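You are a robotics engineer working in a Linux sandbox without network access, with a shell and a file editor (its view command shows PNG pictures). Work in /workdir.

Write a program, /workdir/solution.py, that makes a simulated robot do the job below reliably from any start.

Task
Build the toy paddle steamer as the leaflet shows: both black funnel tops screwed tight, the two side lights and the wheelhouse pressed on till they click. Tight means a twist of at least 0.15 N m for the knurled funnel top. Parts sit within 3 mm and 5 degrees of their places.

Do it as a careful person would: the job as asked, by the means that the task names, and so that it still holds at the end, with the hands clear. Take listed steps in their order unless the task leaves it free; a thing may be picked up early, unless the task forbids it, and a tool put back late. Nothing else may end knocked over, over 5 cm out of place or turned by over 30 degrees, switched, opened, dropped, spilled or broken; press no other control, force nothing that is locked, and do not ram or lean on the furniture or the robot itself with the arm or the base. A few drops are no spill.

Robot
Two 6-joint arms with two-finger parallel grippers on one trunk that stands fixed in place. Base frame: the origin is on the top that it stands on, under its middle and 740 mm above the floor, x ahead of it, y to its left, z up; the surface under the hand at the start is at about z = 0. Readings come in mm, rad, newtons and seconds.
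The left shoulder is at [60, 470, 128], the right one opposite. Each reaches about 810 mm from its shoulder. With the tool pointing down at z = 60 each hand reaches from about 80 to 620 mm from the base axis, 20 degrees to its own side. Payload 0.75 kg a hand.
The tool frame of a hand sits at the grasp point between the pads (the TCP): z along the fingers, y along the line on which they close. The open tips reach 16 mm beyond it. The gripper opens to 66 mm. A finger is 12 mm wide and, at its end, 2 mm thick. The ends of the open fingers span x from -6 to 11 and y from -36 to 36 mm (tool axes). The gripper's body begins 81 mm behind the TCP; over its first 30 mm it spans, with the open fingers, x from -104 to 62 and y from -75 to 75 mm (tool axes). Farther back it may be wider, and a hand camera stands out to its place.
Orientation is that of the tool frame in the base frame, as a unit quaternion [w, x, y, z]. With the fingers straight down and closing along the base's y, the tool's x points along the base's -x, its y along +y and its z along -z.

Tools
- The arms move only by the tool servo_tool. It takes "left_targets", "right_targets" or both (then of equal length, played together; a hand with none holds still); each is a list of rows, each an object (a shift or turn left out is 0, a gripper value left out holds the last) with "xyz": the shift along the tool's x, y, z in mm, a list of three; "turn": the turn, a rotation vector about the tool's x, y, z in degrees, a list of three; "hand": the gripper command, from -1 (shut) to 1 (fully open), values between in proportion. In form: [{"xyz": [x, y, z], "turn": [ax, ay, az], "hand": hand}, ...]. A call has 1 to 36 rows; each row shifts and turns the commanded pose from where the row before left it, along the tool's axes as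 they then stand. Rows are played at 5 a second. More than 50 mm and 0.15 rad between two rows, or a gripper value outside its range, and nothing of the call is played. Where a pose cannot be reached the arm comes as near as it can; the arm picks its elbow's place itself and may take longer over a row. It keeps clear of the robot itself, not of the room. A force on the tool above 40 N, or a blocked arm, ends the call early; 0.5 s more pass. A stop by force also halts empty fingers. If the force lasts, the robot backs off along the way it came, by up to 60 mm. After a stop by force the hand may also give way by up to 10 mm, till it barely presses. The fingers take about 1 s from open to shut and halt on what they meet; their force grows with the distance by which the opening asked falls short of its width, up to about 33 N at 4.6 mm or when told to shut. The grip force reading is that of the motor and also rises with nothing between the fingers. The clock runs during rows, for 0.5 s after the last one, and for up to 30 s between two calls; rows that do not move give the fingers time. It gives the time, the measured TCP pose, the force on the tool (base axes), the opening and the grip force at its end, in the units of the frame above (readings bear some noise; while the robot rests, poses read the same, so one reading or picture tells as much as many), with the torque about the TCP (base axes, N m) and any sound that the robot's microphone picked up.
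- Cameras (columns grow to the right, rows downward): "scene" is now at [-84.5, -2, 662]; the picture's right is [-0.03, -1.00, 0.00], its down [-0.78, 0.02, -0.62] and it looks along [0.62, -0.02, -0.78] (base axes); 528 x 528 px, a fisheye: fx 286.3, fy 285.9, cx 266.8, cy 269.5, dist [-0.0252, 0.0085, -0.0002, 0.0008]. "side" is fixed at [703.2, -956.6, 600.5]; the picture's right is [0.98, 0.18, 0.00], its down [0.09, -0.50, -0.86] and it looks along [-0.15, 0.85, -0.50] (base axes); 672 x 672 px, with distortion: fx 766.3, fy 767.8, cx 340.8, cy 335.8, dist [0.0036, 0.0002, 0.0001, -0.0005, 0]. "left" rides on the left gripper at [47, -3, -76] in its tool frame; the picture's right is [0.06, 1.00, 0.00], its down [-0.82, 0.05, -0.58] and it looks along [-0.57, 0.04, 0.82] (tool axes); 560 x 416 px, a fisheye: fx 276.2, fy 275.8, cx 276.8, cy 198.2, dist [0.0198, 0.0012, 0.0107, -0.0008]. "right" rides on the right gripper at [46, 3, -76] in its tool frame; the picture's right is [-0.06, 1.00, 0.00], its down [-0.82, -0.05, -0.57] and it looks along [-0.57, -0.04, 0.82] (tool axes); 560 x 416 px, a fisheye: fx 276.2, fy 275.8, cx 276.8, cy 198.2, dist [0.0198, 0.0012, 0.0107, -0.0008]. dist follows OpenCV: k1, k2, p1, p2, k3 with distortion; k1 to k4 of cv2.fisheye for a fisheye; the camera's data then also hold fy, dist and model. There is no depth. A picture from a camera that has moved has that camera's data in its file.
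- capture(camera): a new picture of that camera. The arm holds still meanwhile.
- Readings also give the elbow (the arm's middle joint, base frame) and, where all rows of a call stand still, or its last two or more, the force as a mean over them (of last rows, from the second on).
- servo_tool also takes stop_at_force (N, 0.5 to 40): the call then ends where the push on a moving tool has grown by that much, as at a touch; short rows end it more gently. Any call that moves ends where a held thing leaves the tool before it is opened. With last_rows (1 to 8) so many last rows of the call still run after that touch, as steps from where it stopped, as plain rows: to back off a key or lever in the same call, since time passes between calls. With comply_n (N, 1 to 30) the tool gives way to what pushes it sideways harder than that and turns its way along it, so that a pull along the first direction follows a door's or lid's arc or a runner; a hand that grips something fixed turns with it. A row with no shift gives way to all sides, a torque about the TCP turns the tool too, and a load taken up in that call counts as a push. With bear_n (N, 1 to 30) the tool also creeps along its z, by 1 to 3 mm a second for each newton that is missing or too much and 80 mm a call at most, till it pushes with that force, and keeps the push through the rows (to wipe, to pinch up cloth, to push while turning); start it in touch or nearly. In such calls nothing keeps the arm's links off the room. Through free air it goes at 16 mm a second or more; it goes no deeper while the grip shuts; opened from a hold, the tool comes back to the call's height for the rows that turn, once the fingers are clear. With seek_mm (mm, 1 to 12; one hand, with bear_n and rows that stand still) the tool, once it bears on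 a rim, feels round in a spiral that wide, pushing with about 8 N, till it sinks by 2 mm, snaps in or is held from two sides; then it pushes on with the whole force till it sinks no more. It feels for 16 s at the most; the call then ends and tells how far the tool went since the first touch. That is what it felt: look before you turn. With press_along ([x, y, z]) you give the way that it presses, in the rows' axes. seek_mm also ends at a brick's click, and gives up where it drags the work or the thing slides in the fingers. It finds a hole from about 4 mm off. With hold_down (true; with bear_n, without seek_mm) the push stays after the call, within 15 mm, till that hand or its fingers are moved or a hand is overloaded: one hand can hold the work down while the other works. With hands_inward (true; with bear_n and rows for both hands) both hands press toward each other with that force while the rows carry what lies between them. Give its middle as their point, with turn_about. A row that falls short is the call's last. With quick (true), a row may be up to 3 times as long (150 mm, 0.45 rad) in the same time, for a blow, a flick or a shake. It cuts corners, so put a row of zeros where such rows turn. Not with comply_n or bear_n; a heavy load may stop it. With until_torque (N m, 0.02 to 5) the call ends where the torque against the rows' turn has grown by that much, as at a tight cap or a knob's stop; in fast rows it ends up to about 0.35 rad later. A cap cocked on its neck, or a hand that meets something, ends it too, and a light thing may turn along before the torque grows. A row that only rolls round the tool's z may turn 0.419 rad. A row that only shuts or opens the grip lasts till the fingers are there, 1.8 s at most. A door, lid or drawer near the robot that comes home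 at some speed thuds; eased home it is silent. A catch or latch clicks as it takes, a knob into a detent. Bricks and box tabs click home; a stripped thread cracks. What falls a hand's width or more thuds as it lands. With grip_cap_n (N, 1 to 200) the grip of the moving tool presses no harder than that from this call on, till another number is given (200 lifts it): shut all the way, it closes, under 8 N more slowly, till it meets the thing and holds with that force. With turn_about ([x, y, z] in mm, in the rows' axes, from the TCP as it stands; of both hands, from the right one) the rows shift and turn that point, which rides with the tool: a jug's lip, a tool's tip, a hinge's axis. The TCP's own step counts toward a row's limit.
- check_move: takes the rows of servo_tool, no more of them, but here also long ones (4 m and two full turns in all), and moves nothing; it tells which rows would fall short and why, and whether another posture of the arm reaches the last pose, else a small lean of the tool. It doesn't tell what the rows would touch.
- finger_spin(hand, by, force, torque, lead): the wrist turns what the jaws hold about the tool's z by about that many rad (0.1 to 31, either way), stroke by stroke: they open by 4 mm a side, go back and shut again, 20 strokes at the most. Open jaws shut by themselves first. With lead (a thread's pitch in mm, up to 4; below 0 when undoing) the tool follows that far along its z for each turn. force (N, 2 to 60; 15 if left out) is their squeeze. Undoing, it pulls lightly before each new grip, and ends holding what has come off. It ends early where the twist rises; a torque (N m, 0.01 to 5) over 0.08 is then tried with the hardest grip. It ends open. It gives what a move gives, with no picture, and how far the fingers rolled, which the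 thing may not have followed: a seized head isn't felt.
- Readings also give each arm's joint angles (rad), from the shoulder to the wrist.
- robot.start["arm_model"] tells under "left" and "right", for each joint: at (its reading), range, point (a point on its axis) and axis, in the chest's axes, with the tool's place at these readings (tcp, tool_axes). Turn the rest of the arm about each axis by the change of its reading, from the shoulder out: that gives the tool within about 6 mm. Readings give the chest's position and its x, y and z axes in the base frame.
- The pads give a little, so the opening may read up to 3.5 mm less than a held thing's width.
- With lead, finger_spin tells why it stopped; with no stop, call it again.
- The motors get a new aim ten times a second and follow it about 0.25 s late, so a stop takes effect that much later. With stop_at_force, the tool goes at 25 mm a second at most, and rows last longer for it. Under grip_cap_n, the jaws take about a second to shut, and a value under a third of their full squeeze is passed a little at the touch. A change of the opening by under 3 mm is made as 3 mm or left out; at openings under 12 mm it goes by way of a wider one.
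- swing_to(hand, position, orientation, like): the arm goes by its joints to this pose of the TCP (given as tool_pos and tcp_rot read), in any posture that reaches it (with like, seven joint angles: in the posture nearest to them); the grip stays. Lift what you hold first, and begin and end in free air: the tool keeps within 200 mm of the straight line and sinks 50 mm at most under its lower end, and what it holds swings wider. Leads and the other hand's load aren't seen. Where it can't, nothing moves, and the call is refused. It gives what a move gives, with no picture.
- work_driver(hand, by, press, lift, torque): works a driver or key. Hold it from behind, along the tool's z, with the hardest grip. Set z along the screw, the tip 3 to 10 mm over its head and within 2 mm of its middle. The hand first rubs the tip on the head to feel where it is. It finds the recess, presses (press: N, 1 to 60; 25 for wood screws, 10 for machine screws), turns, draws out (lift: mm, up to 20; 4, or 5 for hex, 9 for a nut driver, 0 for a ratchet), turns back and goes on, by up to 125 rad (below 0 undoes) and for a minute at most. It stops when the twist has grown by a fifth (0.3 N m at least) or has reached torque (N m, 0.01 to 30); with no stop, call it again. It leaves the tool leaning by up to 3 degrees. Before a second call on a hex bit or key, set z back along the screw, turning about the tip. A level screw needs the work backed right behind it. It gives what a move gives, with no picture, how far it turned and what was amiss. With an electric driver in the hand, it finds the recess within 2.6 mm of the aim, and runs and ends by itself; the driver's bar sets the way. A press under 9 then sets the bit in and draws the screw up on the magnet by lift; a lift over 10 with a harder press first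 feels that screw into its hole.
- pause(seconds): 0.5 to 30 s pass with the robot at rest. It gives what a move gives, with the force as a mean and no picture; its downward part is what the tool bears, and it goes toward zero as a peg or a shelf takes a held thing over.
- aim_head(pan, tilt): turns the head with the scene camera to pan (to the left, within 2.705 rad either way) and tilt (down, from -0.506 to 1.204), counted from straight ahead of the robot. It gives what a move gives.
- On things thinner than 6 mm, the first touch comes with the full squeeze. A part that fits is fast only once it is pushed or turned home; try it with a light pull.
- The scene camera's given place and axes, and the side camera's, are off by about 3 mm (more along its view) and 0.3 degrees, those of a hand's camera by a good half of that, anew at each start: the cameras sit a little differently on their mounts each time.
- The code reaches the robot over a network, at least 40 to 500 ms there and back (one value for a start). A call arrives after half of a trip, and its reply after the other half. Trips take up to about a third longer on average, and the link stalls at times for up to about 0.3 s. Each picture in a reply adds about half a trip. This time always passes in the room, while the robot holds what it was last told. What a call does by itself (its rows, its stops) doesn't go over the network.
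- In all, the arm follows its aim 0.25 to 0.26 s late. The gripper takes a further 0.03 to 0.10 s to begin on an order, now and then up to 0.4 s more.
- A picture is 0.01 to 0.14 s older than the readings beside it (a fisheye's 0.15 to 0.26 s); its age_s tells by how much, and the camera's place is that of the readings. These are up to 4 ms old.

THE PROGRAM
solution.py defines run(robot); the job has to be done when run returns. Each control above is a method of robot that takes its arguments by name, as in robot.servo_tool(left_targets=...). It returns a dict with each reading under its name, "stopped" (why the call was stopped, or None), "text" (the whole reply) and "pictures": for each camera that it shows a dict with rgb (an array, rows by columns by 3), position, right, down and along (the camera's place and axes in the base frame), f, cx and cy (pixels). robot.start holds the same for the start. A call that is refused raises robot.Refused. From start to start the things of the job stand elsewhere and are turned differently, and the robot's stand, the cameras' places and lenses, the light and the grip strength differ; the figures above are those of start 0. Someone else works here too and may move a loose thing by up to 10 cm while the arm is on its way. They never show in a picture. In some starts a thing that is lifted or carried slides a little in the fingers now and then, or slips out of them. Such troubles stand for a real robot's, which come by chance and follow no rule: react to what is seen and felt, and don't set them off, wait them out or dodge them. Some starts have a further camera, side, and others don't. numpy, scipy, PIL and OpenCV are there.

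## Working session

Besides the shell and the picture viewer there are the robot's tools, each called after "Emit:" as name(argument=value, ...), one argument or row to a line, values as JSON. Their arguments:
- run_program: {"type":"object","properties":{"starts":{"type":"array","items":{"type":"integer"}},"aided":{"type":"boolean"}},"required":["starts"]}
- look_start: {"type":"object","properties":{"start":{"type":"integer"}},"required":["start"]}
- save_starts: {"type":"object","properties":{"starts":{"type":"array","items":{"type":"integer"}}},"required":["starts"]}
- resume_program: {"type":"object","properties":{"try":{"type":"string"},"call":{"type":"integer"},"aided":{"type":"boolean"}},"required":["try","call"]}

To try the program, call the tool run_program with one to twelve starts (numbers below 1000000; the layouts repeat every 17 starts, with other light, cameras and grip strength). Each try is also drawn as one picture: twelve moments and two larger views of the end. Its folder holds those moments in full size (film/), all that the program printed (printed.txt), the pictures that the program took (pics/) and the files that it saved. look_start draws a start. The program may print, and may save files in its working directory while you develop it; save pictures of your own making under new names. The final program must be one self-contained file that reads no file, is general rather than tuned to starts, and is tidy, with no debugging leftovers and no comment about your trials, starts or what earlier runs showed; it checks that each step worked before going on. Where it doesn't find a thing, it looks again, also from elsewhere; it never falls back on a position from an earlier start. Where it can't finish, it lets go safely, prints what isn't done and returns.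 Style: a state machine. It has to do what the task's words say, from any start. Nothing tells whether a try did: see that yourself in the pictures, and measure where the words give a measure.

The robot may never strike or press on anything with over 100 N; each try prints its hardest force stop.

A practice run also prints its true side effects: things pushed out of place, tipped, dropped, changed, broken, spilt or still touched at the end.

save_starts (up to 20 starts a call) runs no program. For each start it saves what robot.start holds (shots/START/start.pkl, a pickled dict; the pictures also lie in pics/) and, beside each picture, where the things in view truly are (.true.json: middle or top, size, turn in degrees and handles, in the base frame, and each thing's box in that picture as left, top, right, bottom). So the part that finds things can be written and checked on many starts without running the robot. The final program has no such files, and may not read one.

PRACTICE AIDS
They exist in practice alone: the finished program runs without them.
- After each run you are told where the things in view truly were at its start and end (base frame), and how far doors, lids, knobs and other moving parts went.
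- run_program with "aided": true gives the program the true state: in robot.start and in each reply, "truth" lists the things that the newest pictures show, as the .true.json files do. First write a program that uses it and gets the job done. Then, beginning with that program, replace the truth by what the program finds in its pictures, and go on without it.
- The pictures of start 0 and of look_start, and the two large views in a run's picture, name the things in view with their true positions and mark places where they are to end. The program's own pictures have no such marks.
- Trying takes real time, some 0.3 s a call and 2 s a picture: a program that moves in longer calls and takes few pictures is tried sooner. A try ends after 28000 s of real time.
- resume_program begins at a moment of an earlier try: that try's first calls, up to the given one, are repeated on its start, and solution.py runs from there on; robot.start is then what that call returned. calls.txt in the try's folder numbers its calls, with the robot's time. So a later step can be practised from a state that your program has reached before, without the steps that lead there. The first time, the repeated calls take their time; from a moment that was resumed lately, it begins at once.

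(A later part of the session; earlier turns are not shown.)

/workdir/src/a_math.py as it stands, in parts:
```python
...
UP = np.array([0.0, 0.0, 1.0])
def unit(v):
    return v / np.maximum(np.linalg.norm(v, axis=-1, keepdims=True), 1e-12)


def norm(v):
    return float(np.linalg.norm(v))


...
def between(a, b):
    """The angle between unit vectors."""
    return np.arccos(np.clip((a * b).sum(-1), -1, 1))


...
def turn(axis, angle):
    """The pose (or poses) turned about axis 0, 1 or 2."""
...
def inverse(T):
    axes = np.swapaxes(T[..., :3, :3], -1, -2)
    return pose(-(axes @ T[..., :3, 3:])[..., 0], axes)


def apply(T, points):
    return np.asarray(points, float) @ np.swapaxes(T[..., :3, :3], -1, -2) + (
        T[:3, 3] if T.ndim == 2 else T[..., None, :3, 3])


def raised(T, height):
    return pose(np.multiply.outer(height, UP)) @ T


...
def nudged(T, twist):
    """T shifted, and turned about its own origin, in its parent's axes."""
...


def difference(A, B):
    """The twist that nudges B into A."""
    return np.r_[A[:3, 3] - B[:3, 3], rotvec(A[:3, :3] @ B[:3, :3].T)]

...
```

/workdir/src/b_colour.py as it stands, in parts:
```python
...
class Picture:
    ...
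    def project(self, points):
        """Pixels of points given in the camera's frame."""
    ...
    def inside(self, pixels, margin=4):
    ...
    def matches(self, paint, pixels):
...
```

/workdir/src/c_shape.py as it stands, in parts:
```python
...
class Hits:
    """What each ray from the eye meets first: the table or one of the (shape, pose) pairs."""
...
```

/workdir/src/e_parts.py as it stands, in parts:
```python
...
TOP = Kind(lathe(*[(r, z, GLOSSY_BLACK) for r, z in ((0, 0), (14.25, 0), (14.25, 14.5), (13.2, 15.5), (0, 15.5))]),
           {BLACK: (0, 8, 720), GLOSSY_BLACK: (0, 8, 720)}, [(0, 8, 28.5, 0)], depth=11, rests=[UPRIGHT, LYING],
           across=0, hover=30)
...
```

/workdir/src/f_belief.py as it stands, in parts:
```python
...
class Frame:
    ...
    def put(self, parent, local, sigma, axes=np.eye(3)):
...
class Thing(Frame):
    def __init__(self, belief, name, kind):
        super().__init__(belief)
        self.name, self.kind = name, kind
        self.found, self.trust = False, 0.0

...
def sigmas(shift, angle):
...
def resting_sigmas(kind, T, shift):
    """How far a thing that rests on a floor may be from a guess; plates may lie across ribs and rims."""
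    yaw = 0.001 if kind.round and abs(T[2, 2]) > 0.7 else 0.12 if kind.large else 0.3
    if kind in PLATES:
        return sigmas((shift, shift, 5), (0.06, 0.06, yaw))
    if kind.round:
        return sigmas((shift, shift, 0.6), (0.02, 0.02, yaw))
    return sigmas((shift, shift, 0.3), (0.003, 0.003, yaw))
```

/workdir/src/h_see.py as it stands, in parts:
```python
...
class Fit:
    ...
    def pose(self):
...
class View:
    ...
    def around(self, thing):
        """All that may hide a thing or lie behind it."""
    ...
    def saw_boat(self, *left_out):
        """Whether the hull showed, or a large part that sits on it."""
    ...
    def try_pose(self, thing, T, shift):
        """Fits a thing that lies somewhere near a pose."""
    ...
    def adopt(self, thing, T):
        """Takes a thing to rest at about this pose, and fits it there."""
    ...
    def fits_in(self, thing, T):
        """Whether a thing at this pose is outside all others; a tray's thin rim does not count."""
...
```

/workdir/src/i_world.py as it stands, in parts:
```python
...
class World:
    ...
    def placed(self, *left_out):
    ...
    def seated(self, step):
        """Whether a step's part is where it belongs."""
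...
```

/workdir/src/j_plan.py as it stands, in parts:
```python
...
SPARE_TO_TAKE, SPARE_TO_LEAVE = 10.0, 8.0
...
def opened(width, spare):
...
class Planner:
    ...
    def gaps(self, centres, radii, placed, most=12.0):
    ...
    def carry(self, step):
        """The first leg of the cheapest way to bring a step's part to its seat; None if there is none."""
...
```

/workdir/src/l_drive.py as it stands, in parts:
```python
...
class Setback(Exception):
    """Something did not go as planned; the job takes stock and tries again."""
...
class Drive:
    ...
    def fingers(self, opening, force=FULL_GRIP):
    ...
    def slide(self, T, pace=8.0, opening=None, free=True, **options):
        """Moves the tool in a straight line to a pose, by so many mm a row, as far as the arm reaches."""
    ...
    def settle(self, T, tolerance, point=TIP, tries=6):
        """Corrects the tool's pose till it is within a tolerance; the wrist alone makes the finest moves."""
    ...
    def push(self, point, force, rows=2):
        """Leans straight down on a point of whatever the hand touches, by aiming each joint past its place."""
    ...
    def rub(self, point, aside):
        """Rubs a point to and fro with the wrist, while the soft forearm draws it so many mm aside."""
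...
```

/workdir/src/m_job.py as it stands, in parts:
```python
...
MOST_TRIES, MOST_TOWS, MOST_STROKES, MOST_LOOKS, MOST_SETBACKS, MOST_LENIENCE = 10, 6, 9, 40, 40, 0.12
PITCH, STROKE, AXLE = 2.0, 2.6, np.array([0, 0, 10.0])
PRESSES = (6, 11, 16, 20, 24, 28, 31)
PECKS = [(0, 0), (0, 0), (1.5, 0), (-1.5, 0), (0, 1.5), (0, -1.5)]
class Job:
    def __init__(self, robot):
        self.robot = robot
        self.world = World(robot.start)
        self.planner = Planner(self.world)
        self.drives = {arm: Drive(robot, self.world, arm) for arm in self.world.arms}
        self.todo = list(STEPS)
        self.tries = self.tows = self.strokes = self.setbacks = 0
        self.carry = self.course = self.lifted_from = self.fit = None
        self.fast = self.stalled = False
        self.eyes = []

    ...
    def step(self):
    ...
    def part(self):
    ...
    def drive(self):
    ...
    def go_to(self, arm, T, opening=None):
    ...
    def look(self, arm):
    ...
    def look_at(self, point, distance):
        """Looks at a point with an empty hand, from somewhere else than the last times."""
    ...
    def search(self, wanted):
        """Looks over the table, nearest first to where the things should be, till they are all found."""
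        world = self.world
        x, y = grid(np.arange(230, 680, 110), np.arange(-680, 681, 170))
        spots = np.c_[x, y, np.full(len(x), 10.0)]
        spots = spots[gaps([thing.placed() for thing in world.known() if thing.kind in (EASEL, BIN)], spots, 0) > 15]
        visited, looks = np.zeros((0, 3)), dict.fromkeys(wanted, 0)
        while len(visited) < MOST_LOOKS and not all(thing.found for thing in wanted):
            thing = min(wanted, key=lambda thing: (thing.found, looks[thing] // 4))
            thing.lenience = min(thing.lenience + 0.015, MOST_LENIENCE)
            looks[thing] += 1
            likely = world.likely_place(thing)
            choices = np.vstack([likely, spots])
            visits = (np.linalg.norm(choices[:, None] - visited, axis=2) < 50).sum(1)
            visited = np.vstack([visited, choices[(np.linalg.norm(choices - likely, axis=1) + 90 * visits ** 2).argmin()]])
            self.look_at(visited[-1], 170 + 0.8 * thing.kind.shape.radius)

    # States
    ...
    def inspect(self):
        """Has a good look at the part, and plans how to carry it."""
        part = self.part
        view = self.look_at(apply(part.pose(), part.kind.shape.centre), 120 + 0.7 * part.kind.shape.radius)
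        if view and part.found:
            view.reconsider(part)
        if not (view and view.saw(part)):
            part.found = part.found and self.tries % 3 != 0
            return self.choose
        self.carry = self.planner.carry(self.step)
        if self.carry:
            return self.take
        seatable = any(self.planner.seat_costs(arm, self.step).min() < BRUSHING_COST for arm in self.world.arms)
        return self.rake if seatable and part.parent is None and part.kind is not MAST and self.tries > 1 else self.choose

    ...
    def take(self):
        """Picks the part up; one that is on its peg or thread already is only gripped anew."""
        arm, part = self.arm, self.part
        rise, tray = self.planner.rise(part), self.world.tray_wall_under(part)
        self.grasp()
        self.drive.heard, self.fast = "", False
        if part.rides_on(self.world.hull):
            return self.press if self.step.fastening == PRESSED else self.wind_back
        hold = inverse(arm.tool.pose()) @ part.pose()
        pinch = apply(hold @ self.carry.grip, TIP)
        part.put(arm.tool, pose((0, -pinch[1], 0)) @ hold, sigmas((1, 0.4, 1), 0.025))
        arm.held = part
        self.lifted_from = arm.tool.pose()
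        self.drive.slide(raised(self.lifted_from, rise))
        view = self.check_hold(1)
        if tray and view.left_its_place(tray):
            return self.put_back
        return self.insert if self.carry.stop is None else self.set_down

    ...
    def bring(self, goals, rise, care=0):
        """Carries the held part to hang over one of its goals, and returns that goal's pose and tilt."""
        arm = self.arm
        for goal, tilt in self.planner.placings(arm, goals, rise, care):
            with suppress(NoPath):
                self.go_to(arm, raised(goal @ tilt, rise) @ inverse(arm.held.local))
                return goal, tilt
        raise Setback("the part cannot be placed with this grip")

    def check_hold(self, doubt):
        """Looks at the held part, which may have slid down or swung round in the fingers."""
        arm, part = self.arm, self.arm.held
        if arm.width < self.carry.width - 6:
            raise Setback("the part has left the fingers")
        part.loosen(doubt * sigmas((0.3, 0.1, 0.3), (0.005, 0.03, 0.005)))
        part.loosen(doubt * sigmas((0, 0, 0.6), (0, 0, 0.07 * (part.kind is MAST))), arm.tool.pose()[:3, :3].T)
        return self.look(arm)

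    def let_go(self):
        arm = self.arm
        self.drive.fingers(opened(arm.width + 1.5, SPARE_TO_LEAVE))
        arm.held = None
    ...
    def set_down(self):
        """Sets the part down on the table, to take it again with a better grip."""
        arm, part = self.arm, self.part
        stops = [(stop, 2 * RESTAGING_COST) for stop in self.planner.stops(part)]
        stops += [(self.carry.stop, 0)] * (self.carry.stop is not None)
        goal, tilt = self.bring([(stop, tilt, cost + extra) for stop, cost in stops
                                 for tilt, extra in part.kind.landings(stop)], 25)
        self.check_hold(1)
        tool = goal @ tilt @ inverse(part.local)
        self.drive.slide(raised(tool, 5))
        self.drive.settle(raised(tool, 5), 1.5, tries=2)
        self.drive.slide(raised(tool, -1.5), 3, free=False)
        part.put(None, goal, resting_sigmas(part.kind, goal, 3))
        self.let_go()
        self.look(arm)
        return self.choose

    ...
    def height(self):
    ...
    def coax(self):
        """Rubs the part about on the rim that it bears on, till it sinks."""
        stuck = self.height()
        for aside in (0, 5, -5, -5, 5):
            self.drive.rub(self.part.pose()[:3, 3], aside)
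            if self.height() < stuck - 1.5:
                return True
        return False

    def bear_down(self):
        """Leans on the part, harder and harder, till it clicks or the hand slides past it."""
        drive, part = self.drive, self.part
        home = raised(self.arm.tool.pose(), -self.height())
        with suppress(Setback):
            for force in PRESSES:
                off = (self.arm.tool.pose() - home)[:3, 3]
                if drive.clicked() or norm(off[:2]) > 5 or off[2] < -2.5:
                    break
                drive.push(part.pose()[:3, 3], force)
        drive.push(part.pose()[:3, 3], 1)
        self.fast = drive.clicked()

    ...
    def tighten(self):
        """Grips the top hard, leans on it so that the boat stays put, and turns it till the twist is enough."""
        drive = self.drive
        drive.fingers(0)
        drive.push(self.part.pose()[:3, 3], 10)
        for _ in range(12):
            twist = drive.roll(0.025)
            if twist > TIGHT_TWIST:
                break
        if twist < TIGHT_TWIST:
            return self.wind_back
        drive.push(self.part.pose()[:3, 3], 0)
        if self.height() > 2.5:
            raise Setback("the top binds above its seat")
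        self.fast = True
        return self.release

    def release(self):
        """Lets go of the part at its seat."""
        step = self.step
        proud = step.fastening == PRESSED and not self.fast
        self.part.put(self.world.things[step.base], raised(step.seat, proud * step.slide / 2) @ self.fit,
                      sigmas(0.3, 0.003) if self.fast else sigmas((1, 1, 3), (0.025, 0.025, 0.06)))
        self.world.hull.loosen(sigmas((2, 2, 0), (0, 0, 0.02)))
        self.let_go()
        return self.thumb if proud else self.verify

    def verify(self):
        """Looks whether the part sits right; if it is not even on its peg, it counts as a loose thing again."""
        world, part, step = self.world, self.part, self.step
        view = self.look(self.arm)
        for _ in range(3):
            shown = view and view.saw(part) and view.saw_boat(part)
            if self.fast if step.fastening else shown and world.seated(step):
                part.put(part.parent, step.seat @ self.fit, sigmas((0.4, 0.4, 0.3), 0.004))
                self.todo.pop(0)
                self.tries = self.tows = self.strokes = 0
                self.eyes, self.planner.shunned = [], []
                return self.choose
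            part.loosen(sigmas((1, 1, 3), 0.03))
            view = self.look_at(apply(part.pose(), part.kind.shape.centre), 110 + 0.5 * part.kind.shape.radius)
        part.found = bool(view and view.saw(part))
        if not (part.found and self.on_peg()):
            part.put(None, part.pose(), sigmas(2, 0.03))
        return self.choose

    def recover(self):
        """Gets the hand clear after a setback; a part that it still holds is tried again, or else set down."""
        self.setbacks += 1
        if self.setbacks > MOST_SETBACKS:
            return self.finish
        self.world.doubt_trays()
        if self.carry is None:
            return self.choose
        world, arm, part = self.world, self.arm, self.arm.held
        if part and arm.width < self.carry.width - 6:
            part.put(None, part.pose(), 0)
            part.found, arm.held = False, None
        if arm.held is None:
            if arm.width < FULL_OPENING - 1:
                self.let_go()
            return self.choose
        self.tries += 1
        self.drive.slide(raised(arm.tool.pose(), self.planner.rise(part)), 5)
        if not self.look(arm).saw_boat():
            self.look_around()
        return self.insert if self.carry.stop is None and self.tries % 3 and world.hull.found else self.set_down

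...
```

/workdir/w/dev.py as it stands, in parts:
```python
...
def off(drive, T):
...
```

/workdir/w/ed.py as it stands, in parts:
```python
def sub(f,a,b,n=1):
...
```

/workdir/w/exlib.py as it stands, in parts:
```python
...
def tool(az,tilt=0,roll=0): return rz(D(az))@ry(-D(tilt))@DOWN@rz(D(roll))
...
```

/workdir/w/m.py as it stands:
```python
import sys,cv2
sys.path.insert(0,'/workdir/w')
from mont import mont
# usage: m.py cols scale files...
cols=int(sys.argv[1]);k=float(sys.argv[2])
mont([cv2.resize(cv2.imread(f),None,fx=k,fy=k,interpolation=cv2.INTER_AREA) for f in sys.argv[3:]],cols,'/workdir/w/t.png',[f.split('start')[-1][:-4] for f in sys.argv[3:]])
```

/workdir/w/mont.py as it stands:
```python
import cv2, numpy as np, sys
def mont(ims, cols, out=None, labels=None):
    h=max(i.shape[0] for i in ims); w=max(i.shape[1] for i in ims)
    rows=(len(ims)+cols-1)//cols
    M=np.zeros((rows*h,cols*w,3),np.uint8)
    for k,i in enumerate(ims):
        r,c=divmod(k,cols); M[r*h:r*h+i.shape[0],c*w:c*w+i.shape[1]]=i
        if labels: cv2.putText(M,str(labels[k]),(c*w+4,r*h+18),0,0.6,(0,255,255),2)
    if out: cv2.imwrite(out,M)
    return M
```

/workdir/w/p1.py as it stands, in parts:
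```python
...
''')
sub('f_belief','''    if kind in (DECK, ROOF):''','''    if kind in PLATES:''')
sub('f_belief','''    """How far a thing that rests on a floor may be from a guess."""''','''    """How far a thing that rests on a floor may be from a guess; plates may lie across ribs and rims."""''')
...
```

```bash
cd /workdir/w; cat dev.py; cat build.py; cat lg.sh; cat core.py
```

```text
# ======================= development layer =======================
import base64, io, os, pickle, sys, time, traceback, zlib
np.set_printoptions(precision=1, suppress=True, linewidth=220)
DEV = dict(calls=0, t=0.0, log=[], pics=0, states=0, F=dict(left=0, right=0))
def dlog(*a):
    with open("dev.txt", "a") as f:
        print("[%d %.0f]" % (DEV["calls"], DEV["t"]), *a, file=f)
def shared_objects():
    out = {}
    for name, kind in THINGS.items():
        out["k" + name] = kind
    for n, step in enumerate(STEPS):
        out["s%d" % n] = step
    return out
class DevPickler(pickle.Pickler):
    def __init__(self, f):
        super().__init__(f); self.ids = {id(v): k for k, v in shared_objects().items()}
    def persistent_id(self, o):
        if isinstance(o, Spy): return "robot"
        return self.ids.get(id(o))
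    def reducer_override(self, o):
        if isinstance(o, type) and globals().get(o.__name__) is o and o.__module__ == Job.__module__:
            return (eval, ("__import__('builtins').DEVNS[%r]" % o.__name__,))
        return NotImplemented
class DevUnpickler(pickle.Unpickler):
    def __init__(self, f, robot):
        super().__init__(f); self.robot = robot
    def persistent_load(self, k):
        return self.robot if k == "robot" else shared_objects()[k]
import builtins
builtins.DEVNS = globals()
def dump_job(job, state):
    f = io.BytesIO(); DevPickler(f).dump((job, state, DEV["calls"], DEV["pics"])); return f.getvalue()
def load_job(data, robot):
    return DevUnpickler(io.BytesIO(data), robot).load()
class Spy:
    def __init__(self, robot):
        self.robot, self.start, self.Refused = robot, robot.start, robot.Refused
    def __getattr__(self, name):
        def call(**k):
            r = getattr(self.robot, name)(**k)
            DEV["calls"] += 1; DEV["t"] = r.get("t", DEV["t"])
            if "left_ft_force" in r: DEV["F"] = {h: np.array(r[h + "_ft_force"]) for h in ("left", "right")}
            light = {a: b for a, b in r.items() if a != "pictures"}
            if name == "capture":
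                light["pictures"] = {c: {a: b for a, b in p.items() if a != "rgb"} for c, p in r["pictures"].items()}
            with open("calls.pkl", "ab") as f: pickle.dump((DEV["calls"], name, k, light), f)
            odd = [l for l in r["text"].split("\n") if any(w in l.lower() for w in ("sound", "reach", "click", "thud", "heard", "short"))]
            if r.get("stopped") or odd or name == "finger_spin": dlog("   !!", name, r.get("stopped"), odd if name != "finger_spin" else r["text"][:260].replace("\n", "|"))
            return r
        return call
def draw(view, k=2):
    im = cv2.resize((np.clip(view.picture.rgb, 0, 1)[:, :, ::-1] * 255).astype(np.uint8), None, fx=k, fy=k, interpolation=cv2.INTER_CUBIC)
    for th, f in view.fits.items():
        if not f.count: continue
        for p, dd, ww in zip(f.outline.pixels, f.misfit, f.sure):
            cv2.circle(im, tuple(int(round(v * k + (k - 1) / 2)) for v in p), 1, (0, 0, 255) if ww == 0 else (0, 255, 0) if abs(dd) < .8 else (255, 0, 255), -1)
        p = f.outline.pixels.mean(0) * k
        cv2.putText(im, f'{th.name[:9]} {f.score:.2f}', (int(p[0]) + 8, int(p[1])), 0, .45, (0, 255, 255) if f.good else (0, 0, 255), 1, cv2.LINE_AA)
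    return im
def brief(view):
    return " ".join(f'{th.name.replace(" ", "")[:7]}:{f.score:.2f}{"" if f.good else "!"}' for th, f in view.fits.items() if f.count)
def wrap_method(cls, name, after, before=None):
    old = getattr(cls, name)
    def new(self, *a, **k):
        pre = before(self, *a, **k) if before else None
        out = old(self, *a, **k)
        after(self, out, pre, *a, **k)
        return out
    new.__name__ = name
    setattr(cls, name, new)
def after_look(job, view, pre, arm):
    DEV["pics"] += 1
    cv2.imwrite("v%03d.jpg" % DEV["pics"], draw(view), [cv2.IMWRITE_JPEG_QUALITY, 88])
    now = {t.name for t in job.world.known()}
    dlog("  look v%03d" % DEV["pics"], arm.name, brief(view), *(["+%s" % sorted(now - pre)] if now - pre else []), *(["-%s" % sorted(pre - now)] if pre - now else []))
def before_look(job, arm):
    open("w%03d.pkl" % (DEV["pics"] + 1), "wb").write(zlib.compress(dump_job(job, "look"), 1))
    return {t.name for t in job.world.known()}
wrap_method(Job, "look", after_look, before_look)
def off(drive, T):
    return apply(drive.arm.tool.pose(), TIP) - apply(T, TIP)
wrap_method(Drive, "slide", lambda d, o, p, T, *a, **k: dlog("    slide", d.arm.name[0], "by", -p, "off", off(d, T), "ang %.0f" % (1000 * norm(difference(T, d.arm.tool.pose())[3:])), "F", DEV["F"][d.arm.name], *([] if k.get("free", True) else ["touch"])), lambda d, T, *a, **k: off(d, T))
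wrap_method(Drive, "travel", lambda d, o, p, path, *a, **k: dlog("    travel", d.arm.name[0], len(path), "at", d.arm.tool.pose()[:3, 3].round(), "q", (d.arm.q * 100).round().astype(int), "off", off(d, d.arm.frames(path[-1])[2]), "bias", (d.bias * 1000).round().astype(int)))
wrap_method(Drive, "push", lambda d, o, p, pt, f, *a, **k: dlog("    push", f, "moved", d.arm.tool.pose()[:3, 3] - p, "F", DEV["F"][d.arm.name]), lambda d, *a, **k: d.arm.tool.pose()[:3, 3])
wrap_method(Drive, "fix_aim", lambda d, o, p: dlog("    fix_aim"))
wrap_method(Planner, "peek", lambda s, T, p, arm, over: dlog("  peek", difference(T, over) * (1, 1, 1, 57, 57, 57)))
wrap_method(Drive, "roll", lambda d, o, p, a: dlog("    roll %.2f -> %.2f q6 %.2f w %.1f" % (a, o, d.arm.q[5], d.arm.width), "base %.2f" % np.median(d.drags or 0), DEV["F"][d.arm.name], d.arm.tool.pose()[:3, 3]))
wrap_method(Drive, "fingers", lambda d, o, p, w, *a: dlog("    fingers", round(float(w), 1), "->", d.arm.width))
def say_carry(c):
    if c is None: return "None"
    T = c.thing.pose() @ c.grip
    return f"{c.thing.name} {c.arm.name} cost {c.cost:.1f} lean {np.degrees(np.arccos(-T[2, 2])):.0f} griptilt {np.degrees(np.arccos(np.clip(-c.grip[2, 2], -1, 1))):.0f} w {c.width} at {T[:3, 3].round()} stop {None if c.stop is None else (c.stop[:3, 3].round(), c.stop[:3, 2].round(1))}"
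wrap_method(Planner, "carry", lambda s, c, p, step: dlog("  plan", say_carry(c), "%.1fs" % (time.process_time() - p)), lambda *a: time.process_time())
def stations(course):
    return None if course is None else (len(course), [np.r_[T[:2, 3], np.degrees(heading(T[:3, 0]))].round() for T in course[[0, -1]]])
def ends(c): return None if c is None else (len(c), [(v * (1, 1, 57.3)).round() for v in c[[0, -1]]])
wrap_method(Harbour, "course", lambda s, c, p, steps, h: c[0] < s.costs(s.now[None], steps)[0] and dlog("  course", h, ends(c[1]), "cost %.1f now %.1f" % (c[0], s.costs(s.now[None], steps)[0]), "%.1fs" % (time.process_time() - p)), lambda *a: time.process_time())
wrap_method(Harbour, "towing", lambda s, c, p, *a: dlog("  towing", say_carry(c[0]), ends(c[1])))
wrap_method(View, "reconsider", lambda s, c, p, th: c and dlog("  FLIPPED", th.name))
def seat_errors(job):
    out = []
    for step in STEPS:
        th = job.world.things[step.part]
        if th.rides_on(job.world.hull):
            seat = job.world.seat(step)
            out.append((step.part, job.world.hull.pose()[:3, :3].T @ (th.pose()[:3, 3] - seat[:3, 3]), round(float(np.degrees(between(th.pose()[:3, 2], seat[:3, 2]))), 1)))
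    return out
def dev_run(job, state):
    began = time.time()
    while state:
        name = state.__name__
        DEV["states"] += 1
        open("s%04d_%s.pkl" % (DEV["calls"], name), "wb").write(zlib.compress(dump_job(job, name), 1))
        dlog(name.upper(), job.todo[0].part if job.todo else "", "try %.1f" % job.tries, "h %.1f" % job.height() if job.todo else "", station(job.world.hull.pose()) * (1, 1, 57.3))
        if dev_stop(job, name): break
        try:
            state = state()
        except Setback as e:
            dlog("SETBACK", e); print("setback", DEV["calls"], name, job.todo[0].part if job.todo else "", str(e)[:70])
            state = job.recover
        pass
    dlog("END", seat_errors(job))
    print("t %.0f calls %d pics %d real %.0f left %d" % (DEV["t"], DEV["calls"], DEV["pics"], time.time() - began, len(job.todo)))
def dev_stop(job, name):
    return False
RESUME = None
def run(robot):
    spy = Spy(robot)
    try:
        if RESUME:
            job, name, DEV["calls"], DEV["pics"] = load_job(zlib.decompress(base64.b64decode(RESUME[min(RESUME, key=lambda t: abs(t - robot.start["t"]))])), spy)
            job.setbacks = 0; job.stalled = getattr(job, "stalled", False); job.planner.shunned = getattr(job.planner, "shunned", [])
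            for d in job.drives.values(): d.drags = getattr(d, "drags", [])
            for arm in job.world.arms:
                if arm.name + "_width" in robot.start: arm.note(robot.start)
        else:
            job, name = Job(spy), "survey"
        dev_run(job, getattr(job, name))
    except Exception:
        dlog(traceback.format_exc()); print(traceback.format_exc()[-600:])
wrap_method(Drive, "settle", lambda d, o, p, T, tol, point=TIP, *a, **k: dlog("    settled", tol, "in", DEV["calls"] - p, "off", apply(d.arm.tool.pose(), point) - apply(T, point), "ang %.0f" % (1000 * norm(difference(T, d.arm.tool.pose())[3:]))), lambda *a, **k: DEV["calls"])
wrap_method(Job, "lower", lambda j, o, p, rim, end: dlog("  lower from %.1f to %.1f" % (rim, end), o, "h %.1f" % j.height(), "xy", (j.part.pose() - j.world.seat(j.step))[:2, 3]))
wrap_method(View, "hunt", lambda v, o, p, th: dlog("  hunt", th.name, v.saw(th), station(th.pose())))
def say_seat(w, out, pre, step):
    th, seat = w.things[step.part], w.seat(step)
    dlog("  seated", out, w.hull.pose()[:3, :3].T @ (th.pose()[:3, 3] - seat[:3, 3]), round(float(np.degrees(between(th.pose()[:3, 2], seat[:3, 2]))), 1))
wrap_method(World, "seated", say_seat)
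wrap_method(Drive, "rub", lambda d, o, p, pt, a: dlog("    rub", a, "moved", apply(d.arm.tool.pose(), p) - pt, "F", DEV["F"][d.arm.name]), lambda d, pt, a: apply(inverse(d.arm.tool.pose()), pt))
wrap_method(Job, "coax", lambda j, o, p: dlog("  coax from %.1f" % p, o, "h %.1f" % j.height(), "xy", (j.part.pose() - j.world.seat(j.step))[:2, 3]), lambda j: j.height())
import glob,sys,base64
src=''.join(open(f).read() for f in sorted(glob.glob('/workdir/src/[a-z]_*.py')))
import os,pickle
def when(a):
    n=int(os.path.basename(a)[1:5]);f=open(os.path.dirname(a)+'/calls.pkl','rb');t=0
    while True:
        try: c=pickle.load(f)
        except EOFError: return t
        if c[0]>n: return t
        t=float(c[3].get('t',t))
args=sys.argv[1:]
if 'final' not in args:
    src+=open('/workdir/w/dev.py').read()
    for a in args:
        if a.endswith('.pkl'): src+='\nRESUME = {**(RESUME or {}), %r: %r}\n'%(when(a),base64.b64encode(open(a,'rb').read()).decode())
        elif a.endswith('.py'): src+='\n'+open(a).read()
        else: src+='\ndef dev_stop(job, name):\n    return %s\n'%a
compile(src,'solution.py','exec');open('/workdir/solution.py','w').write(src);print(len(src.split('\n')),'lines')
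#!/bin/bash
# lg.sh RUN from to [all]
f=/workdir/runs/$1/dev.txt
if [ "$4" = all ]; then awk -F'[][ ]' -v a=$2 -v b=$3 '$2>=a && $2<=b' $f | cut -c1-${5:-170}
else awk -F'[][ ]' -v a=$2 -v b=$3 '$2>=a && $2<=b' $f | grep -v "   slide\|   travel\|   fingers\|   roll\|   push\|settled" | cut -c1-${4:-170}; fi
import glob,os
for _f in sorted(glob.glob('/workdir/src/[a-z]_*.py'))+['/workdir/w/dev.py']:
    exec(compile(open(_f).read(),os.path.basename(_f),'exec'))
np.set_printoptions(precision=2,suppress=True,linewidth=200)
VERBOSE=[False]
def dlog(*a):
    if VERBOSE[0]: print(*a)
def load(f):
    return load_job(zlib.decompress(open(f,'rb').read()),None)[0]
def calls(run):
    out=[];f=open(run+'/calls.pkl','rb')
    while True:
        try: out.append(pickle.load(f))
        except EOFError: return out
import json
def picture_of(run,n):
    job,_,c,_=load_job(zlib.decompress(open(f'{run}/w{n:03d}.pkl','rb').read()),None)
    cs=[x for x in calls(run) if x[0]>c]
    cap=next(x for x in cs if x[1]=='capture');name=cap[2]['camera'];data=dict(cap[3]['pictures'][name])
    for x in cs:
        if x is cap: break
        for a in job.world.arms: a.note(x[3])
    js=[f for f in sorted(glob.glob(f'{run}/pics/*_{name}.json')) if np.allclose(json.load(open(f))['position'],data['position'],atol=.06)]
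    same=[x for x in calls(run) if x[1]=='capture' and x[2]['camera']==name and np.allclose(x[3]['pictures'][name]['position'],data['position'],atol=.06)]
    k=[x[0] for x in same].index(cap[0])
    data['rgb']=cv2.imread(js[k-len(same)][:-5]+'.png')[:,:,::-1].copy()
    return job,name,data
def replay(run,n,stock=True):
    run=run if run[0] in './' else '/workdir/runs/'+run
    job,name,data=picture_of(run,n)
    view=job.world.view(name,data)
    if stock: view.take_stock(next(a for a in job.world.arms if a.name==name))
    return job,view
```

```bash
cd /workdir/w; ./lg.sh 032_start67 128 172 all 190; python m.py 3 0.5 ../runs/032_start67/v034.jpg ../runs/032_start67/v035.jpg ../runs/032_start67/v036.jpg ../runs/032_start67/v037.jpg ../runs/032_start67/v038.jpg ../runs/032_start67/v040.jpg
```

```text
[128 251]   look v032 right hull:0.79 cabin:0.72 deck:0.54 paddlew:0.82 boiler:0.64 bigtray:0.70
[128 251] INSERT boiler try 1.0 h 6.0 [ 502.3 -201.7  -37.4]
[129 257]     travel r 23 at [ 509. -207.   98.] q [ 43  72  94  25 160 103] off [ 2.2 -1.   7.9] bias [ 1  0  1  2 -1 -3]
[131 258]   look v033 right hull:0.74 deck:0.62 boiler:0.68 paddlew:0.66 bigtray:0.46
[132 259]     slide r by [ -1.8   1.1 -15. ] off [-0.   1.4  1.1] ang 4 F [3.2 0.7 3.5]
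[132 259]     settled 1.5 in 1 off [0.1 1.3 1.1] ang 4
[132 259]     settled 1.5 in 0 off [0.1 1.3 1.7] ang 4
[134 260]   look v034 right hull:0.73 deck:0.63 boiler:0.61 paddlew:0.65 bigtray:0.54
[135 261]     slide r by [ 0.7 -1.2 -3.9] off [0.  0.9 1.3] ang 5 F [13.3  5.6  0.6]
[137 263]     slide r by [ 0.5 -0.2  1.1] off [-0.   0.2 -2.6] ang 3 F [16.2  7.6 -0.6]
[138 264]     slide r by [ 0.  -0.2  2.6] off [-1.1  0.   0.2] ang 8 F [ 3.4  0.3 -4. ]
[140 265]     slide r by [-0.3 -0.8 -2.4] off [ 2.  -0.7  2.6] ang 5 F [11.9  5.5  0.8]
[141 266]     slide r by [-2.   0.7 -2.6] off [ 0.8 -0.9 -0.4] ang 4 F [ 9.1  3.3 -0.6]
[141 266]     settled 0.5 in 6 off [ 0.7 -0.8 -0.4] ang 4
[142 267]     slide r by [-0.  -0.  -7.1] off [0.2 1.3 4.7] ang 5 F [ 5.7  1.9 11.7] touch
[143 268]     push 5 moved [-1.1  0.7 -0.5] F [ 5.2  3.7 11.8]
[144 272]     rub 0 moved [-0.7 -0.5 -0.5] F [ 7.7  5.3 14.3]
[145 275]     rub 5 moved [-1.5  2.3 -1.5] F [ 3.1  2.9 10.1]
[145 275]   coax from 11.7 True h 9.7 xy [-2.2  2.6]
[146 276]     slide r by [  2.2  -2.6 -11.2] off [-3.   4.5  6.5] ang 8 F [ 6.6  4.8 12.4] touch
[147 277]     push 5 moved [-0.1  0.1 -0.1] F [ 4.1  2.8 12.5]
[148 280]     rub 0 moved [-0.8 -1.3 -0.2] F [ 1.7  2.3 10.8]
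[149 284]     rub 5 moved [-0.1  0.4 -0.1] F [-1.1 -0.9 12.3]
[150 287]     rub -5 moved [ 0.3 -0.5 -0.2] F [-7.3 -3.4  9.5]
[151 290]     rub -5 moved [ 0.1  0.1 -0.1] F [-4.8 -1.1  9.6]
[152 293]     rub 5 moved [0.5 0.8 0. ] F [-2.5 -0.2 10. ]
[152 293]   coax from 4.9 False h 4.3 xy [-2.9  4. ]
[152 293]   lower from 12.6 to 0.0 False h 4.3 xy [-2.9  4. ]
[153 294]     slide r by [-0. -0.  6.] off [ 0.6 -0.5  0.6] ang 5 F [-2.8 -1.9 -3.8] touch
[155 295]   look v035 right hull:0.73 deck:0.60 boiler:0.61 paddlew:0.52
[156 297]     slide r by [ 5.6 -6.   0.3] off [0.7 0.1 0.5] ang 10 F [-19.   -5.4   1.4]
[156 297]     settled 1.5 in 1 off [1.  0.3 0.5] ang 10
[156 297]     settled 1.5 in 0 off [1.  0.3 0.5] ang 10
[158 298]   look v036 right hull:0.74 deck:0.72 boiler:0.64
[159 299]     slide r by [-1.   0.4 -4.3] off [ 1.1 -0.3  4.1] ang 11 F [-9.2 -4.4  5.4]
[160 300]     slide r by [-1.1  0.3 -4.1] off [ 1.3 -0.4  4.3] ang 11 F [-9.8 -3.9  5.9]
[161 301]     slide r by [-1.3  0.4 -4.3] off [ 1.2 -0.3  4.3] ang 10 F [-7.7 -5.1  8.5]
[162 302]     slide r by [-1.2  0.3 -4.3] off [0.7 0.3 3.9] ang 9 F [ 2.4 -1.  12.6]
[163 302]     slide r by [-0.7 -0.3 -3.9] off [-6.1  6.1 -3. ] ang 21 F [-4.1 -0.9  8.6]
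[164 303]     slide r by [ 6.1 -6.1  3. ] off [-0.8  0.5 -2.2] ang 10 F [-11.   -1.9  -1.2]
[165 304]     slide r by [ 0.8 -0.5  2.2] off [-0.5  0.9 -2.4] ang 7 F [11.8  5.6  1.1]
[165 304]     settled 0.5 in 6 off [-0.5  0.7 -2.4] ang 7
[166 305]     slide r by [-0.  -0.  -5.1] off [-1.5  0.6  3.1] ang 14 F [-0.5  1.4 10.9] touch
[167 306]     push 5 moved [-0.1  0.  -0.1] F [-7.9  1.4 13.8]
[167 306]   lower from 4.3 to 0.0 True h 2.1 xy [-2.1  1.1]
[167 306] RELEASE boiler try 1.0 h 2.1 [ 505.5 -202.9  -37.5]
[168 307]     fingers 36.0 -> 36.5
[169 308]     slide r by [ 22.9 -15.   35.7] off [ -9.3   2.4 -22.9] ang 17 F [-20.7  -5.2  -0.3]
[169 308] VERIFY boiler try 1.0 h 0.0 [ 505.5 -202.9  -37.5]
[171 310]   look v037 right hull:0.71 deck:0.73 bigtray:0.60!
[172 315]     travel r 20 at [ 438. -222.  146.] q [ 73   3 194 -53  67  81] off [ 0.6 -1.3  4.4] bias [-2  5  5 -1 -5  4]
```

View /workdir/w/t.png

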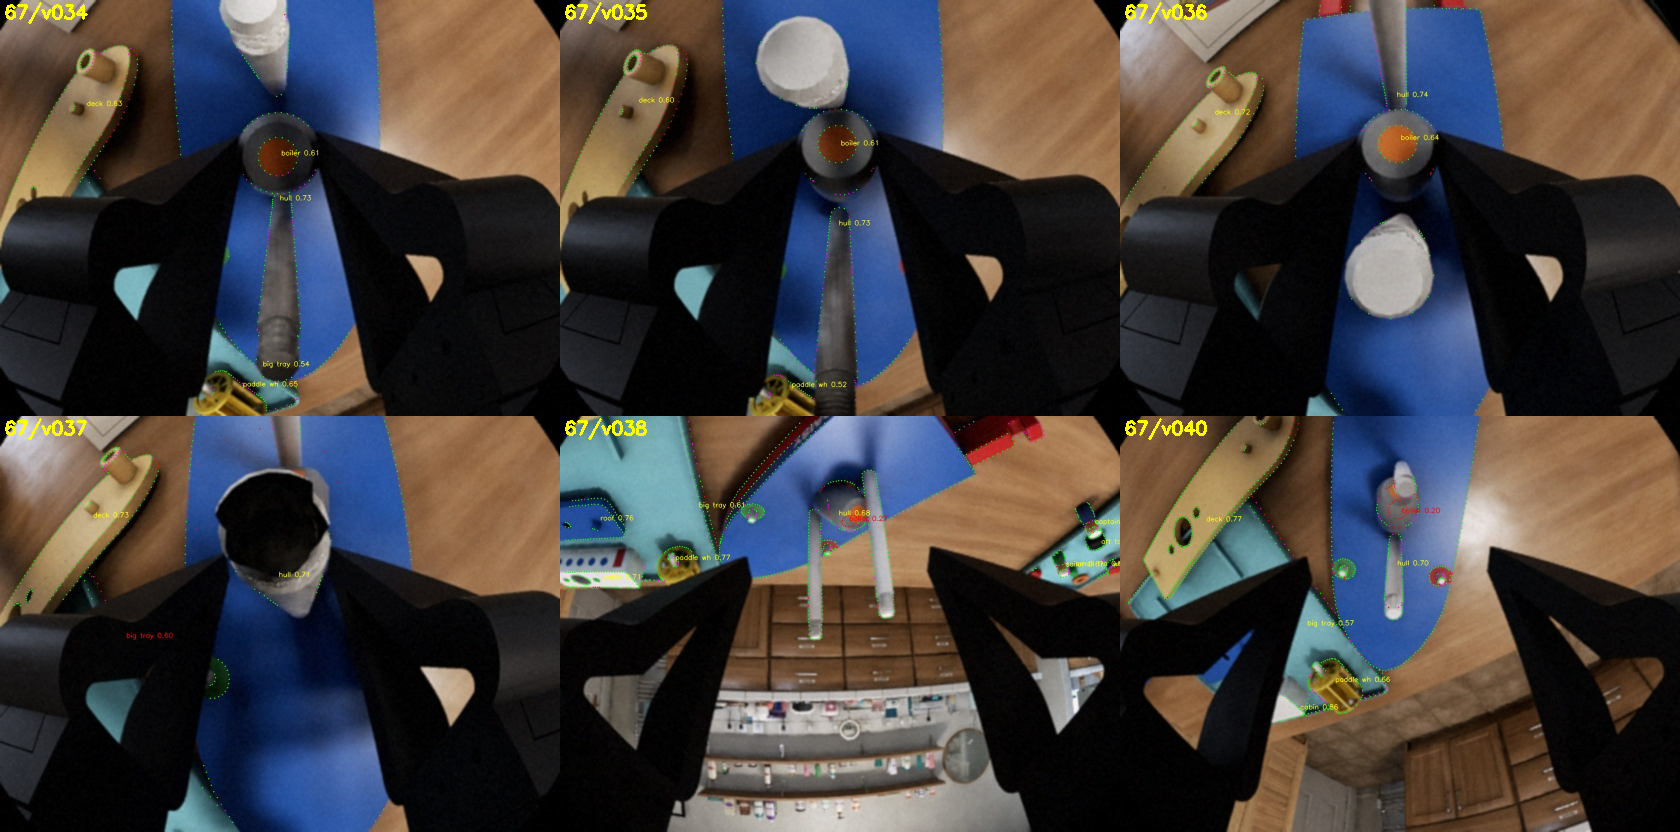

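```bash
cd /workdir/w; ./lg.sh 032_start67 440 480 all 170 | grep -v "look v" | head -60; cat ed.py
```

```text
[440 810] INSPECT boiler try 5.0 h 12.7 [ 511.5 -182.3  -31.8]
[441 817]     travel r 7 at [ 361. -470.  233.] q [ -1 -19 176  -1 157   0] off [ 0.5 -3.6 -5.3] bias [ 6  0 -2 -2  2  6]
[442 821]     travel l 15 at [415. -69. 181.] q [-99  54 113   0  67  -1] off [-2.4  1.1 -1.6] bias [ 2  5 -5 -1 -1 -2]
[444 822]   FLIPPED boiler
[444 822]   plan boiler right cost 26.2 lean 42 griptilt 130 w 28.0 at [ 507. -185.   58.] stop (array([ 330., -320.,   14.]), array([-1.,  0.,  0.])) 8.3s
[444 822] TAKE boiler try 5.0 h 26.4 [ 511.5 -182.3  -31.8]
[445 834]     travel l 15 at [362. 475. 238.] q [  1 -19 174   0 159   1] off [2.6 3.  0.9] bias [-2  3 -2  0 -1 -4]
[446 839]     travel r 20 at [ 483. -163.   91.] q [ 90  65 123 -77 139 219] off [-2.3  0.9 -0.5] bias [ 5  1 -4 -4  2  4]
[449 842]     slide r by [ 15.8 -15.4 -19.2] off [-0.2  2.9 -0.1] ang 7 F [ 8.9 11.1 -2.9]
[450 843]     settled 1.5 in 1 off [-0.8 -0.9  0.9] ang 12
[451 844]     slide r by [ 10.3  -6.7 -14.2] off [-1.4  1.4 -0.3] ang 4 F [-1.6 -0.5  3.2]
[452 845]     settled 0.9 in 1 off [ 0.1 -0.3  0.1] ang 7
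[453 846]     fingers 0.0 -> 25.8
[454 849]     slide r by [ -0.  -0. 110.] off [ 1.  -1.2 -1.7] ang 7 F [-0.4  0.8 -5.9]
[456 850] SET_DOWN boiler try 5.0 h 135.9 [ 511.6 -182.3  -31.8]
[458 861]     travel r 46 at [ 307. -315.   54.] q [  49   41  178    9  165 -265] off [3.4 1.6 3. ] bias [ 1  2 -1 -3  5 -2]
[461 864]     slide r by [ -2.9  -2.1 -23.2] off [2.7 0.4 5.6] ang 7 F [ 5.1  2.4 11.6]
[463 865]     fix_aim
[463 865] SETBACK the hand has landed on something
[463 865] RECOVER boiler try 5.0 h 4.0 [ 511.6 -182.3  -31.8]
[464 867]     slide r by [-0. -0. 25.] off [-1.9 -1.1 -5.6] ang 18 F [-1.3 -0.2 -5.6]
[467 875]     travel r 28 at [ 359. -467.  233.] q [  0 -19 177   0 158  -1] off [-1.8 -0.5 -4.5] bias [ 1 -3 -1  0  0  4]
[470 877] SET_DOWN boiler try 6.0 h 221.8 [ 512.8 -182.2  -31.8]
[471 884]     travel r 28 at [ 309. -316.   52.] q [  49   41  179    9  164 -264] off [5.3 1.2 1.5] bias [ 1 -2  3  2  1  1]
[475 887]     fix_aim
[475 887] SETBACK the hand has landed on something
[475 887] RECOVER boiler try 6.0 h 7.8 [ 512.8 -182.2  -31.8]
[476 889]     slide r by [-0. -0. 25.] off [-2.2 -1.2 -1.4] ang 6 F [-1.2 -1.1 -6.5]
[479 897]     travel r 29 at [ 360. -466.  235.] q [  0 -20 176   0 159  -1] off [-2.5  0.7 -3. ] bias [ 0 -2 -4  2  2  3]
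def sub(f,a,b,n=1):
    f='/workdir/src/'+f+('' if f.endswith('.py') else '.py')
    s=open(f).read(); assert s.count(a)>=1,(f,a); open(f,'w').write(s.replace(a,b) if n==0 else s.replace(a,b,n))
def cut(f,a,b,new):
    f='/workdir/src/'+f+('' if f.endswith('.py') else '.py')
    s=open(f).read(); i=s.index(a); j=s.index(b,i) if b else len(s); open(f,'w').write(s[:i]+new+s[j:])
```

```bash
cd /workdir/w; cat > ../src/h_tumble.py <<'EOF'


# ---------------------------------------------------------------------------
# Rummaging: finding a dropped part that leans or lies anyhow, from several views
# ---------------------------------------------------------------------------

FLIPS = np.array([np.eye(4), turn(0, np.pi), turn(1, np.pi), turn(2, np.pi)])


def skin(shape, random):
    """Points just under a shape's surface, counted from its centre, the side from which each shows, and its paint."""
    aloft, rows = 2000 * UP, []
    for side in unit(random.standard_normal((200, 3))):
        rays = unit(random.uniform(shape.low, shape.high, (8, 3)) - shape.centre - 1000 * side)
        hits = Hits([(shape, pose(aloft - shape.centre))], aloft + 1000 * side, rays)
        for k in np.flatnonzero((hits.body == 0) & (hits.paint > UNSEEN))[:1]:
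            rows.append(np.r_[1000 * side + (hits.depth[k] + 1) * rays[k], side, hits.paint[k]])
    rows = np.array(rows)
    return rows[:, :3], rows[:, 3:6], rows[:, 6].astype(int)


class Clue:
    """What speaks for each paint in a view: much where something else should show, less where it is expected anyway."""

    def __init__(self, view, thing):
        picture = self.picture = view.picture
        self.camera = view.camera.pose()
        pixels = np.stack(np.meshgrid(np.arange(0, picture.width, 2), np.arange(0, picture.height, 2)), -1)
        hits = Hits(view.around(thing), self.camera[:3, 3], picture.rays(pixels.reshape(-1, 2)) @ self.camera[:3, :3].T)
        self.depth, paint = hits.depth.reshape(pixels.shape[:2]), hits.paint.reshape(pixels.shape[:2])
        expected = np.where(paint > UNSEEN, picture.matches(paint, pixels), 0.8)
        lit = np.clip(picture.rgb[::2, ::2].max(2) / 0.12 - 0.6, thing.kind is TOP, 1)
        self.worth = (picture.match[:, ::2, ::2] * (2 - expected) - 1) * lit * picture.inside(pixels) * (paint != UNSEEN)

    def places(self, paints, random):
        """Points at which a thing with these paints may be."""
        odd = (self.worth[paints].max(0) > 0.5) & (self.depth < 500)
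        cells = np.argwhere(cv2.erode(np.uint8(odd), np.ones((2, 2), np.uint8)))
        v, u = random.choice(cells, 2000 * (len(cells) > 0)).T
        rays = self.picture.rays(2 * np.c_[u, v]) @ self.camera[:3, :3].T
        return self.camera[:3, 3] + rays * (self.depth[v, u] - random.uniform(5, 100, len(u)))[:, None]

    def weigh(self, poses, points, sides, paints):
        """How much speaks for a skin's being at each of these poses."""
        poses = inverse(self.camera) @ poses
        seen_at = apply(poses, points)
        facing = np.clip(-2 * (unit(seen_at) * (sides @ np.swapaxes(poses[:, :3, :3], 1, 2))).sum(2), 0.1, 1)
        cells = np.clip(np.rint(self.picture.project(seen_at) / 2), 0, np.array(self.depth.shape[::-1]) - 1)
        u, v = np.moveaxis(cells.astype(int), -1, 0)
        shown = np.linalg.norm(seen_at, axis=-1) < self.depth[v, u] + 3
        return (facing * shown * self.worth[paints, v, u]).sum(1) / facing.sum(1)


def rummage(view, thing, clues):
    """Narrows a cloud of poses down to the one that the clues speak for, and adopts it if it also fits the last view.

    A dropped thing is outside all others, but touches one.
    """
    random, shape = np.random.default_rng(0), thing.kind.shape
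    points, sides, paints = skin(shape, random)
    places = np.vstack([clue.places(list(thing.kind.patches), random) for clue in clues])
    if not len(places):
        return
    poses = pose(places, Rotation.random(len(places), random).as_matrix())
    for reach in 0.8 ** np.arange(12):
        worth = np.mean([clue.weigh(poses, points, sides, paints) for clue in clues], 0)
        kept = np.argsort(-worth)[:300]
        room = np.minimum(gaps(view.world.placed(), apply(poses[kept], points), 0), apply(poses[kept], points)[..., 2])
        worth = worth[kept] + np.minimum(room, 0).mean(1) / 2 - np.maximum(room.min(1) - 5, 0) / 50
        best = poses[kept[np.argsort(-worth)[:40]]]
        steps = random.standard_normal((30, 6)) * reach * sigmas(2 + 0.12 * shape.radius, 0.4)
        poses = np.concatenate([best] + [nudged(T, random.permuted(steps, axis=0)) for T in best])
    fits = [view.try_pose(thing, T, 3) for T in best[0] @ FLIPS @ pose(-shape.centre) if thing.kind.round or T[2, 2] > -0.3]
    fit = max(fits, key=lambda fit: fit.score)
    if worth.max() > 0.4 and fit.good and fit.score > 0.5 and view.fits_in(thing, fit.pose()):
        view.adopt(thing, fit.pose())
        thing.trust = fit.score
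EOF
python - <<'EOF'
from ed import *
sub('f_belief','''    """How far a thing that rests on a floor may be from a guess; plates may lie across ribs and rims."""
''','''    """How far a thing at rest may be from a guess; plates may lie across ribs and rims, and a dropped thing may lean."""
    if min(abs(between(T[:3, 2], UP) - between(rest[:3, 2], UP)) for rest in kind.rests) > 0.15:
        return sigmas(shift, 0.1)
''')
sub('f_belief','self.found, self.trust = False, 0.0','self.found, self.handled, self.trust = False, False, 0.0')
sub('m_job','''        visited, looks = np.zeros((0, 3)), dict.fromkeys(wanted, 0)
''','''        visited, looks, clues = np.zeros((0, 3)), dict.fromkeys(wanted, 0), []
''')
sub('m_job','''            self.look_at(visited[-1], 170 + 0.8 * thing.kind.shape.radius)
''','''            view = self.look_at(visited[-1], 170 + 0.8 * thing.kind.shape.radius)
            if view and thing.handled and not thing.found:
                clues = clues[-2:] + [Clue(view, thing)]
                if len(clues) > 1:
                    rummage(view, thing, clues)
''')
sub('m_job','''        self.carry = self.course = self.lifted_from = self.fit = None
''','''        self.carry = self.course = self.lifted_from = self.hold = self.fit = None
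''')
sub('m_job','''        self.carry = self.planner.carry(self.step)
        if self.carry:
''','''        if not self.step.fastening and view.saw_boat(part) and self.world.seated(self.step):
            return self.tick_off
        self.carry = self.planner.carry(self.step)
        if self.carry:
''')
sub('m_job','''        arm.held = part
        self.lifted_from = arm.tool.pose()
''','''        arm.held, part.handled = part, True
        self.lifted_from, self.hold = arm.tool.pose(), None
''')
sub('m_job','''                self.go_to(arm, raised(goal @ tilt, rise) @ inverse(arm.held.local))
''','''                self.hold = arm.held.local
                self.go_to(arm, raised(goal @ tilt, rise) @ inverse(self.hold))
''')
sub('m_job','''arm.tool.pose()[:3, :3].T)
        return self.look(arm)
''','''arm.tool.pose()[:3, :3].T)
        view = self.look(arm)
        if self.hold is not None and norm(difference(part.local, self.hold)[3:]) > MOST_SWING:
            raise Setback("the part has swung round since the move was planned")
        return view
''')
sub('m_job','''PITCH, STROKE, AXLE = 2.0, 2.6, np.array([0, 0, 10.0])
''','''PITCH, STROKE, AXLE, MOST_SWING = 2.0, 2.6, np.array([0, 0, 10.0]), 0.2
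''')
sub('m_job','''        arm = self.arm
        self.drive.fingers(opened(arm.width + 1.5, SPARE_TO_LEAVE))
''','''        """Stops pushing, opens the fingers and backs off."""
        arm = self.arm
        self.drive.push(arm.tool.pose()[:3, 3], 0)
        self.drive.fingers(opened(arm.width + 1.5, SPARE_TO_LEAVE))
''')
sub('m_job','''        self.drive.slide(raised(tool, 5))
        self.drive.settle(raised(tool, 5), 1.5, tries=2)
        self.drive.slide(raised(tool, -1.5), 3, free=False)
''','''        with suppress(Setback):
            self.drive.slide(raised(tool, 5))
            self.drive.settle(raised(tool, 5), 1.5, tries=2)
            self.drive.slide(raised(tool, -1.5), 3, free=False)
''')
sub('m_job','''        """Rubs the part about on the rim that it bears on, till it sinks."""
        stuck = self.height()
        for aside in (0, 5, -5, -5, 5):
            self.drive.rub(self.part.pose()[:3, 3], aside)
            if self.height() < stuck - 1.5:
                return True
        return False
''','''        """Rubs the part about on the rim that it bears on, till it sinks; a look tells that from its giving in the fingers."""
        stuck = self.height()
        for aside in (0, 5, -5, -5, 5):
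            self.drive.rub(self.part.pose()[:3, 3], aside)
            if self.height() < stuck - 1.5:
                break
        self.check_hold(1)
        return self.height() < stuck - 1.5
''')
sub('m_job','''        drive.push(self.part.pose()[:3, 3], 0)
        if self.height() > 2.5:
''','''        if self.height() > 2.5:
''')
sub('m_job','''                part.put(part.parent, step.seat @ self.fit, sigmas((0.4, 0.4, 0.3), 0.004))
                self.todo.pop(0)
                self.tries = self.tows = self.strokes = 0
                self.eyes, self.planner.shunned = [], []
                return self.choose
''','''                return self.tick_off
''')
sub('m_job','''    def recover(self):
''','''    def tick_off(self):
        """Counts the step as done, and the part as a part of the boat."""
        self.part.put(self.world.things[self.step.base], self.step.seat, sigmas((0.4, 0.4, 0.3), 0.004))
        self.todo.pop(0)
        self.tries = self.tows = self.strokes = 0
        self.eyes, self.planner.shunned = [], []
        return self.choose

    def recover(self):
''')
sub('m_job','''raised(step.seat, proud * step.slide / 2) @ self.fit,''','''raised(step.seat, proud * step.slide / 2),''')
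EOF
grep -n "self.fit\b" ../src/m_job.py
```

```text
22:        self.carry = self.course = self.lifted_from = self.hold = self.fit = None
327:        self.fit = inverse(seat) @ raised(goal, -drop)
340:        return raised(self.world.seat(self.step) @ self.fit, height) @ inverse(self.part.local)
```

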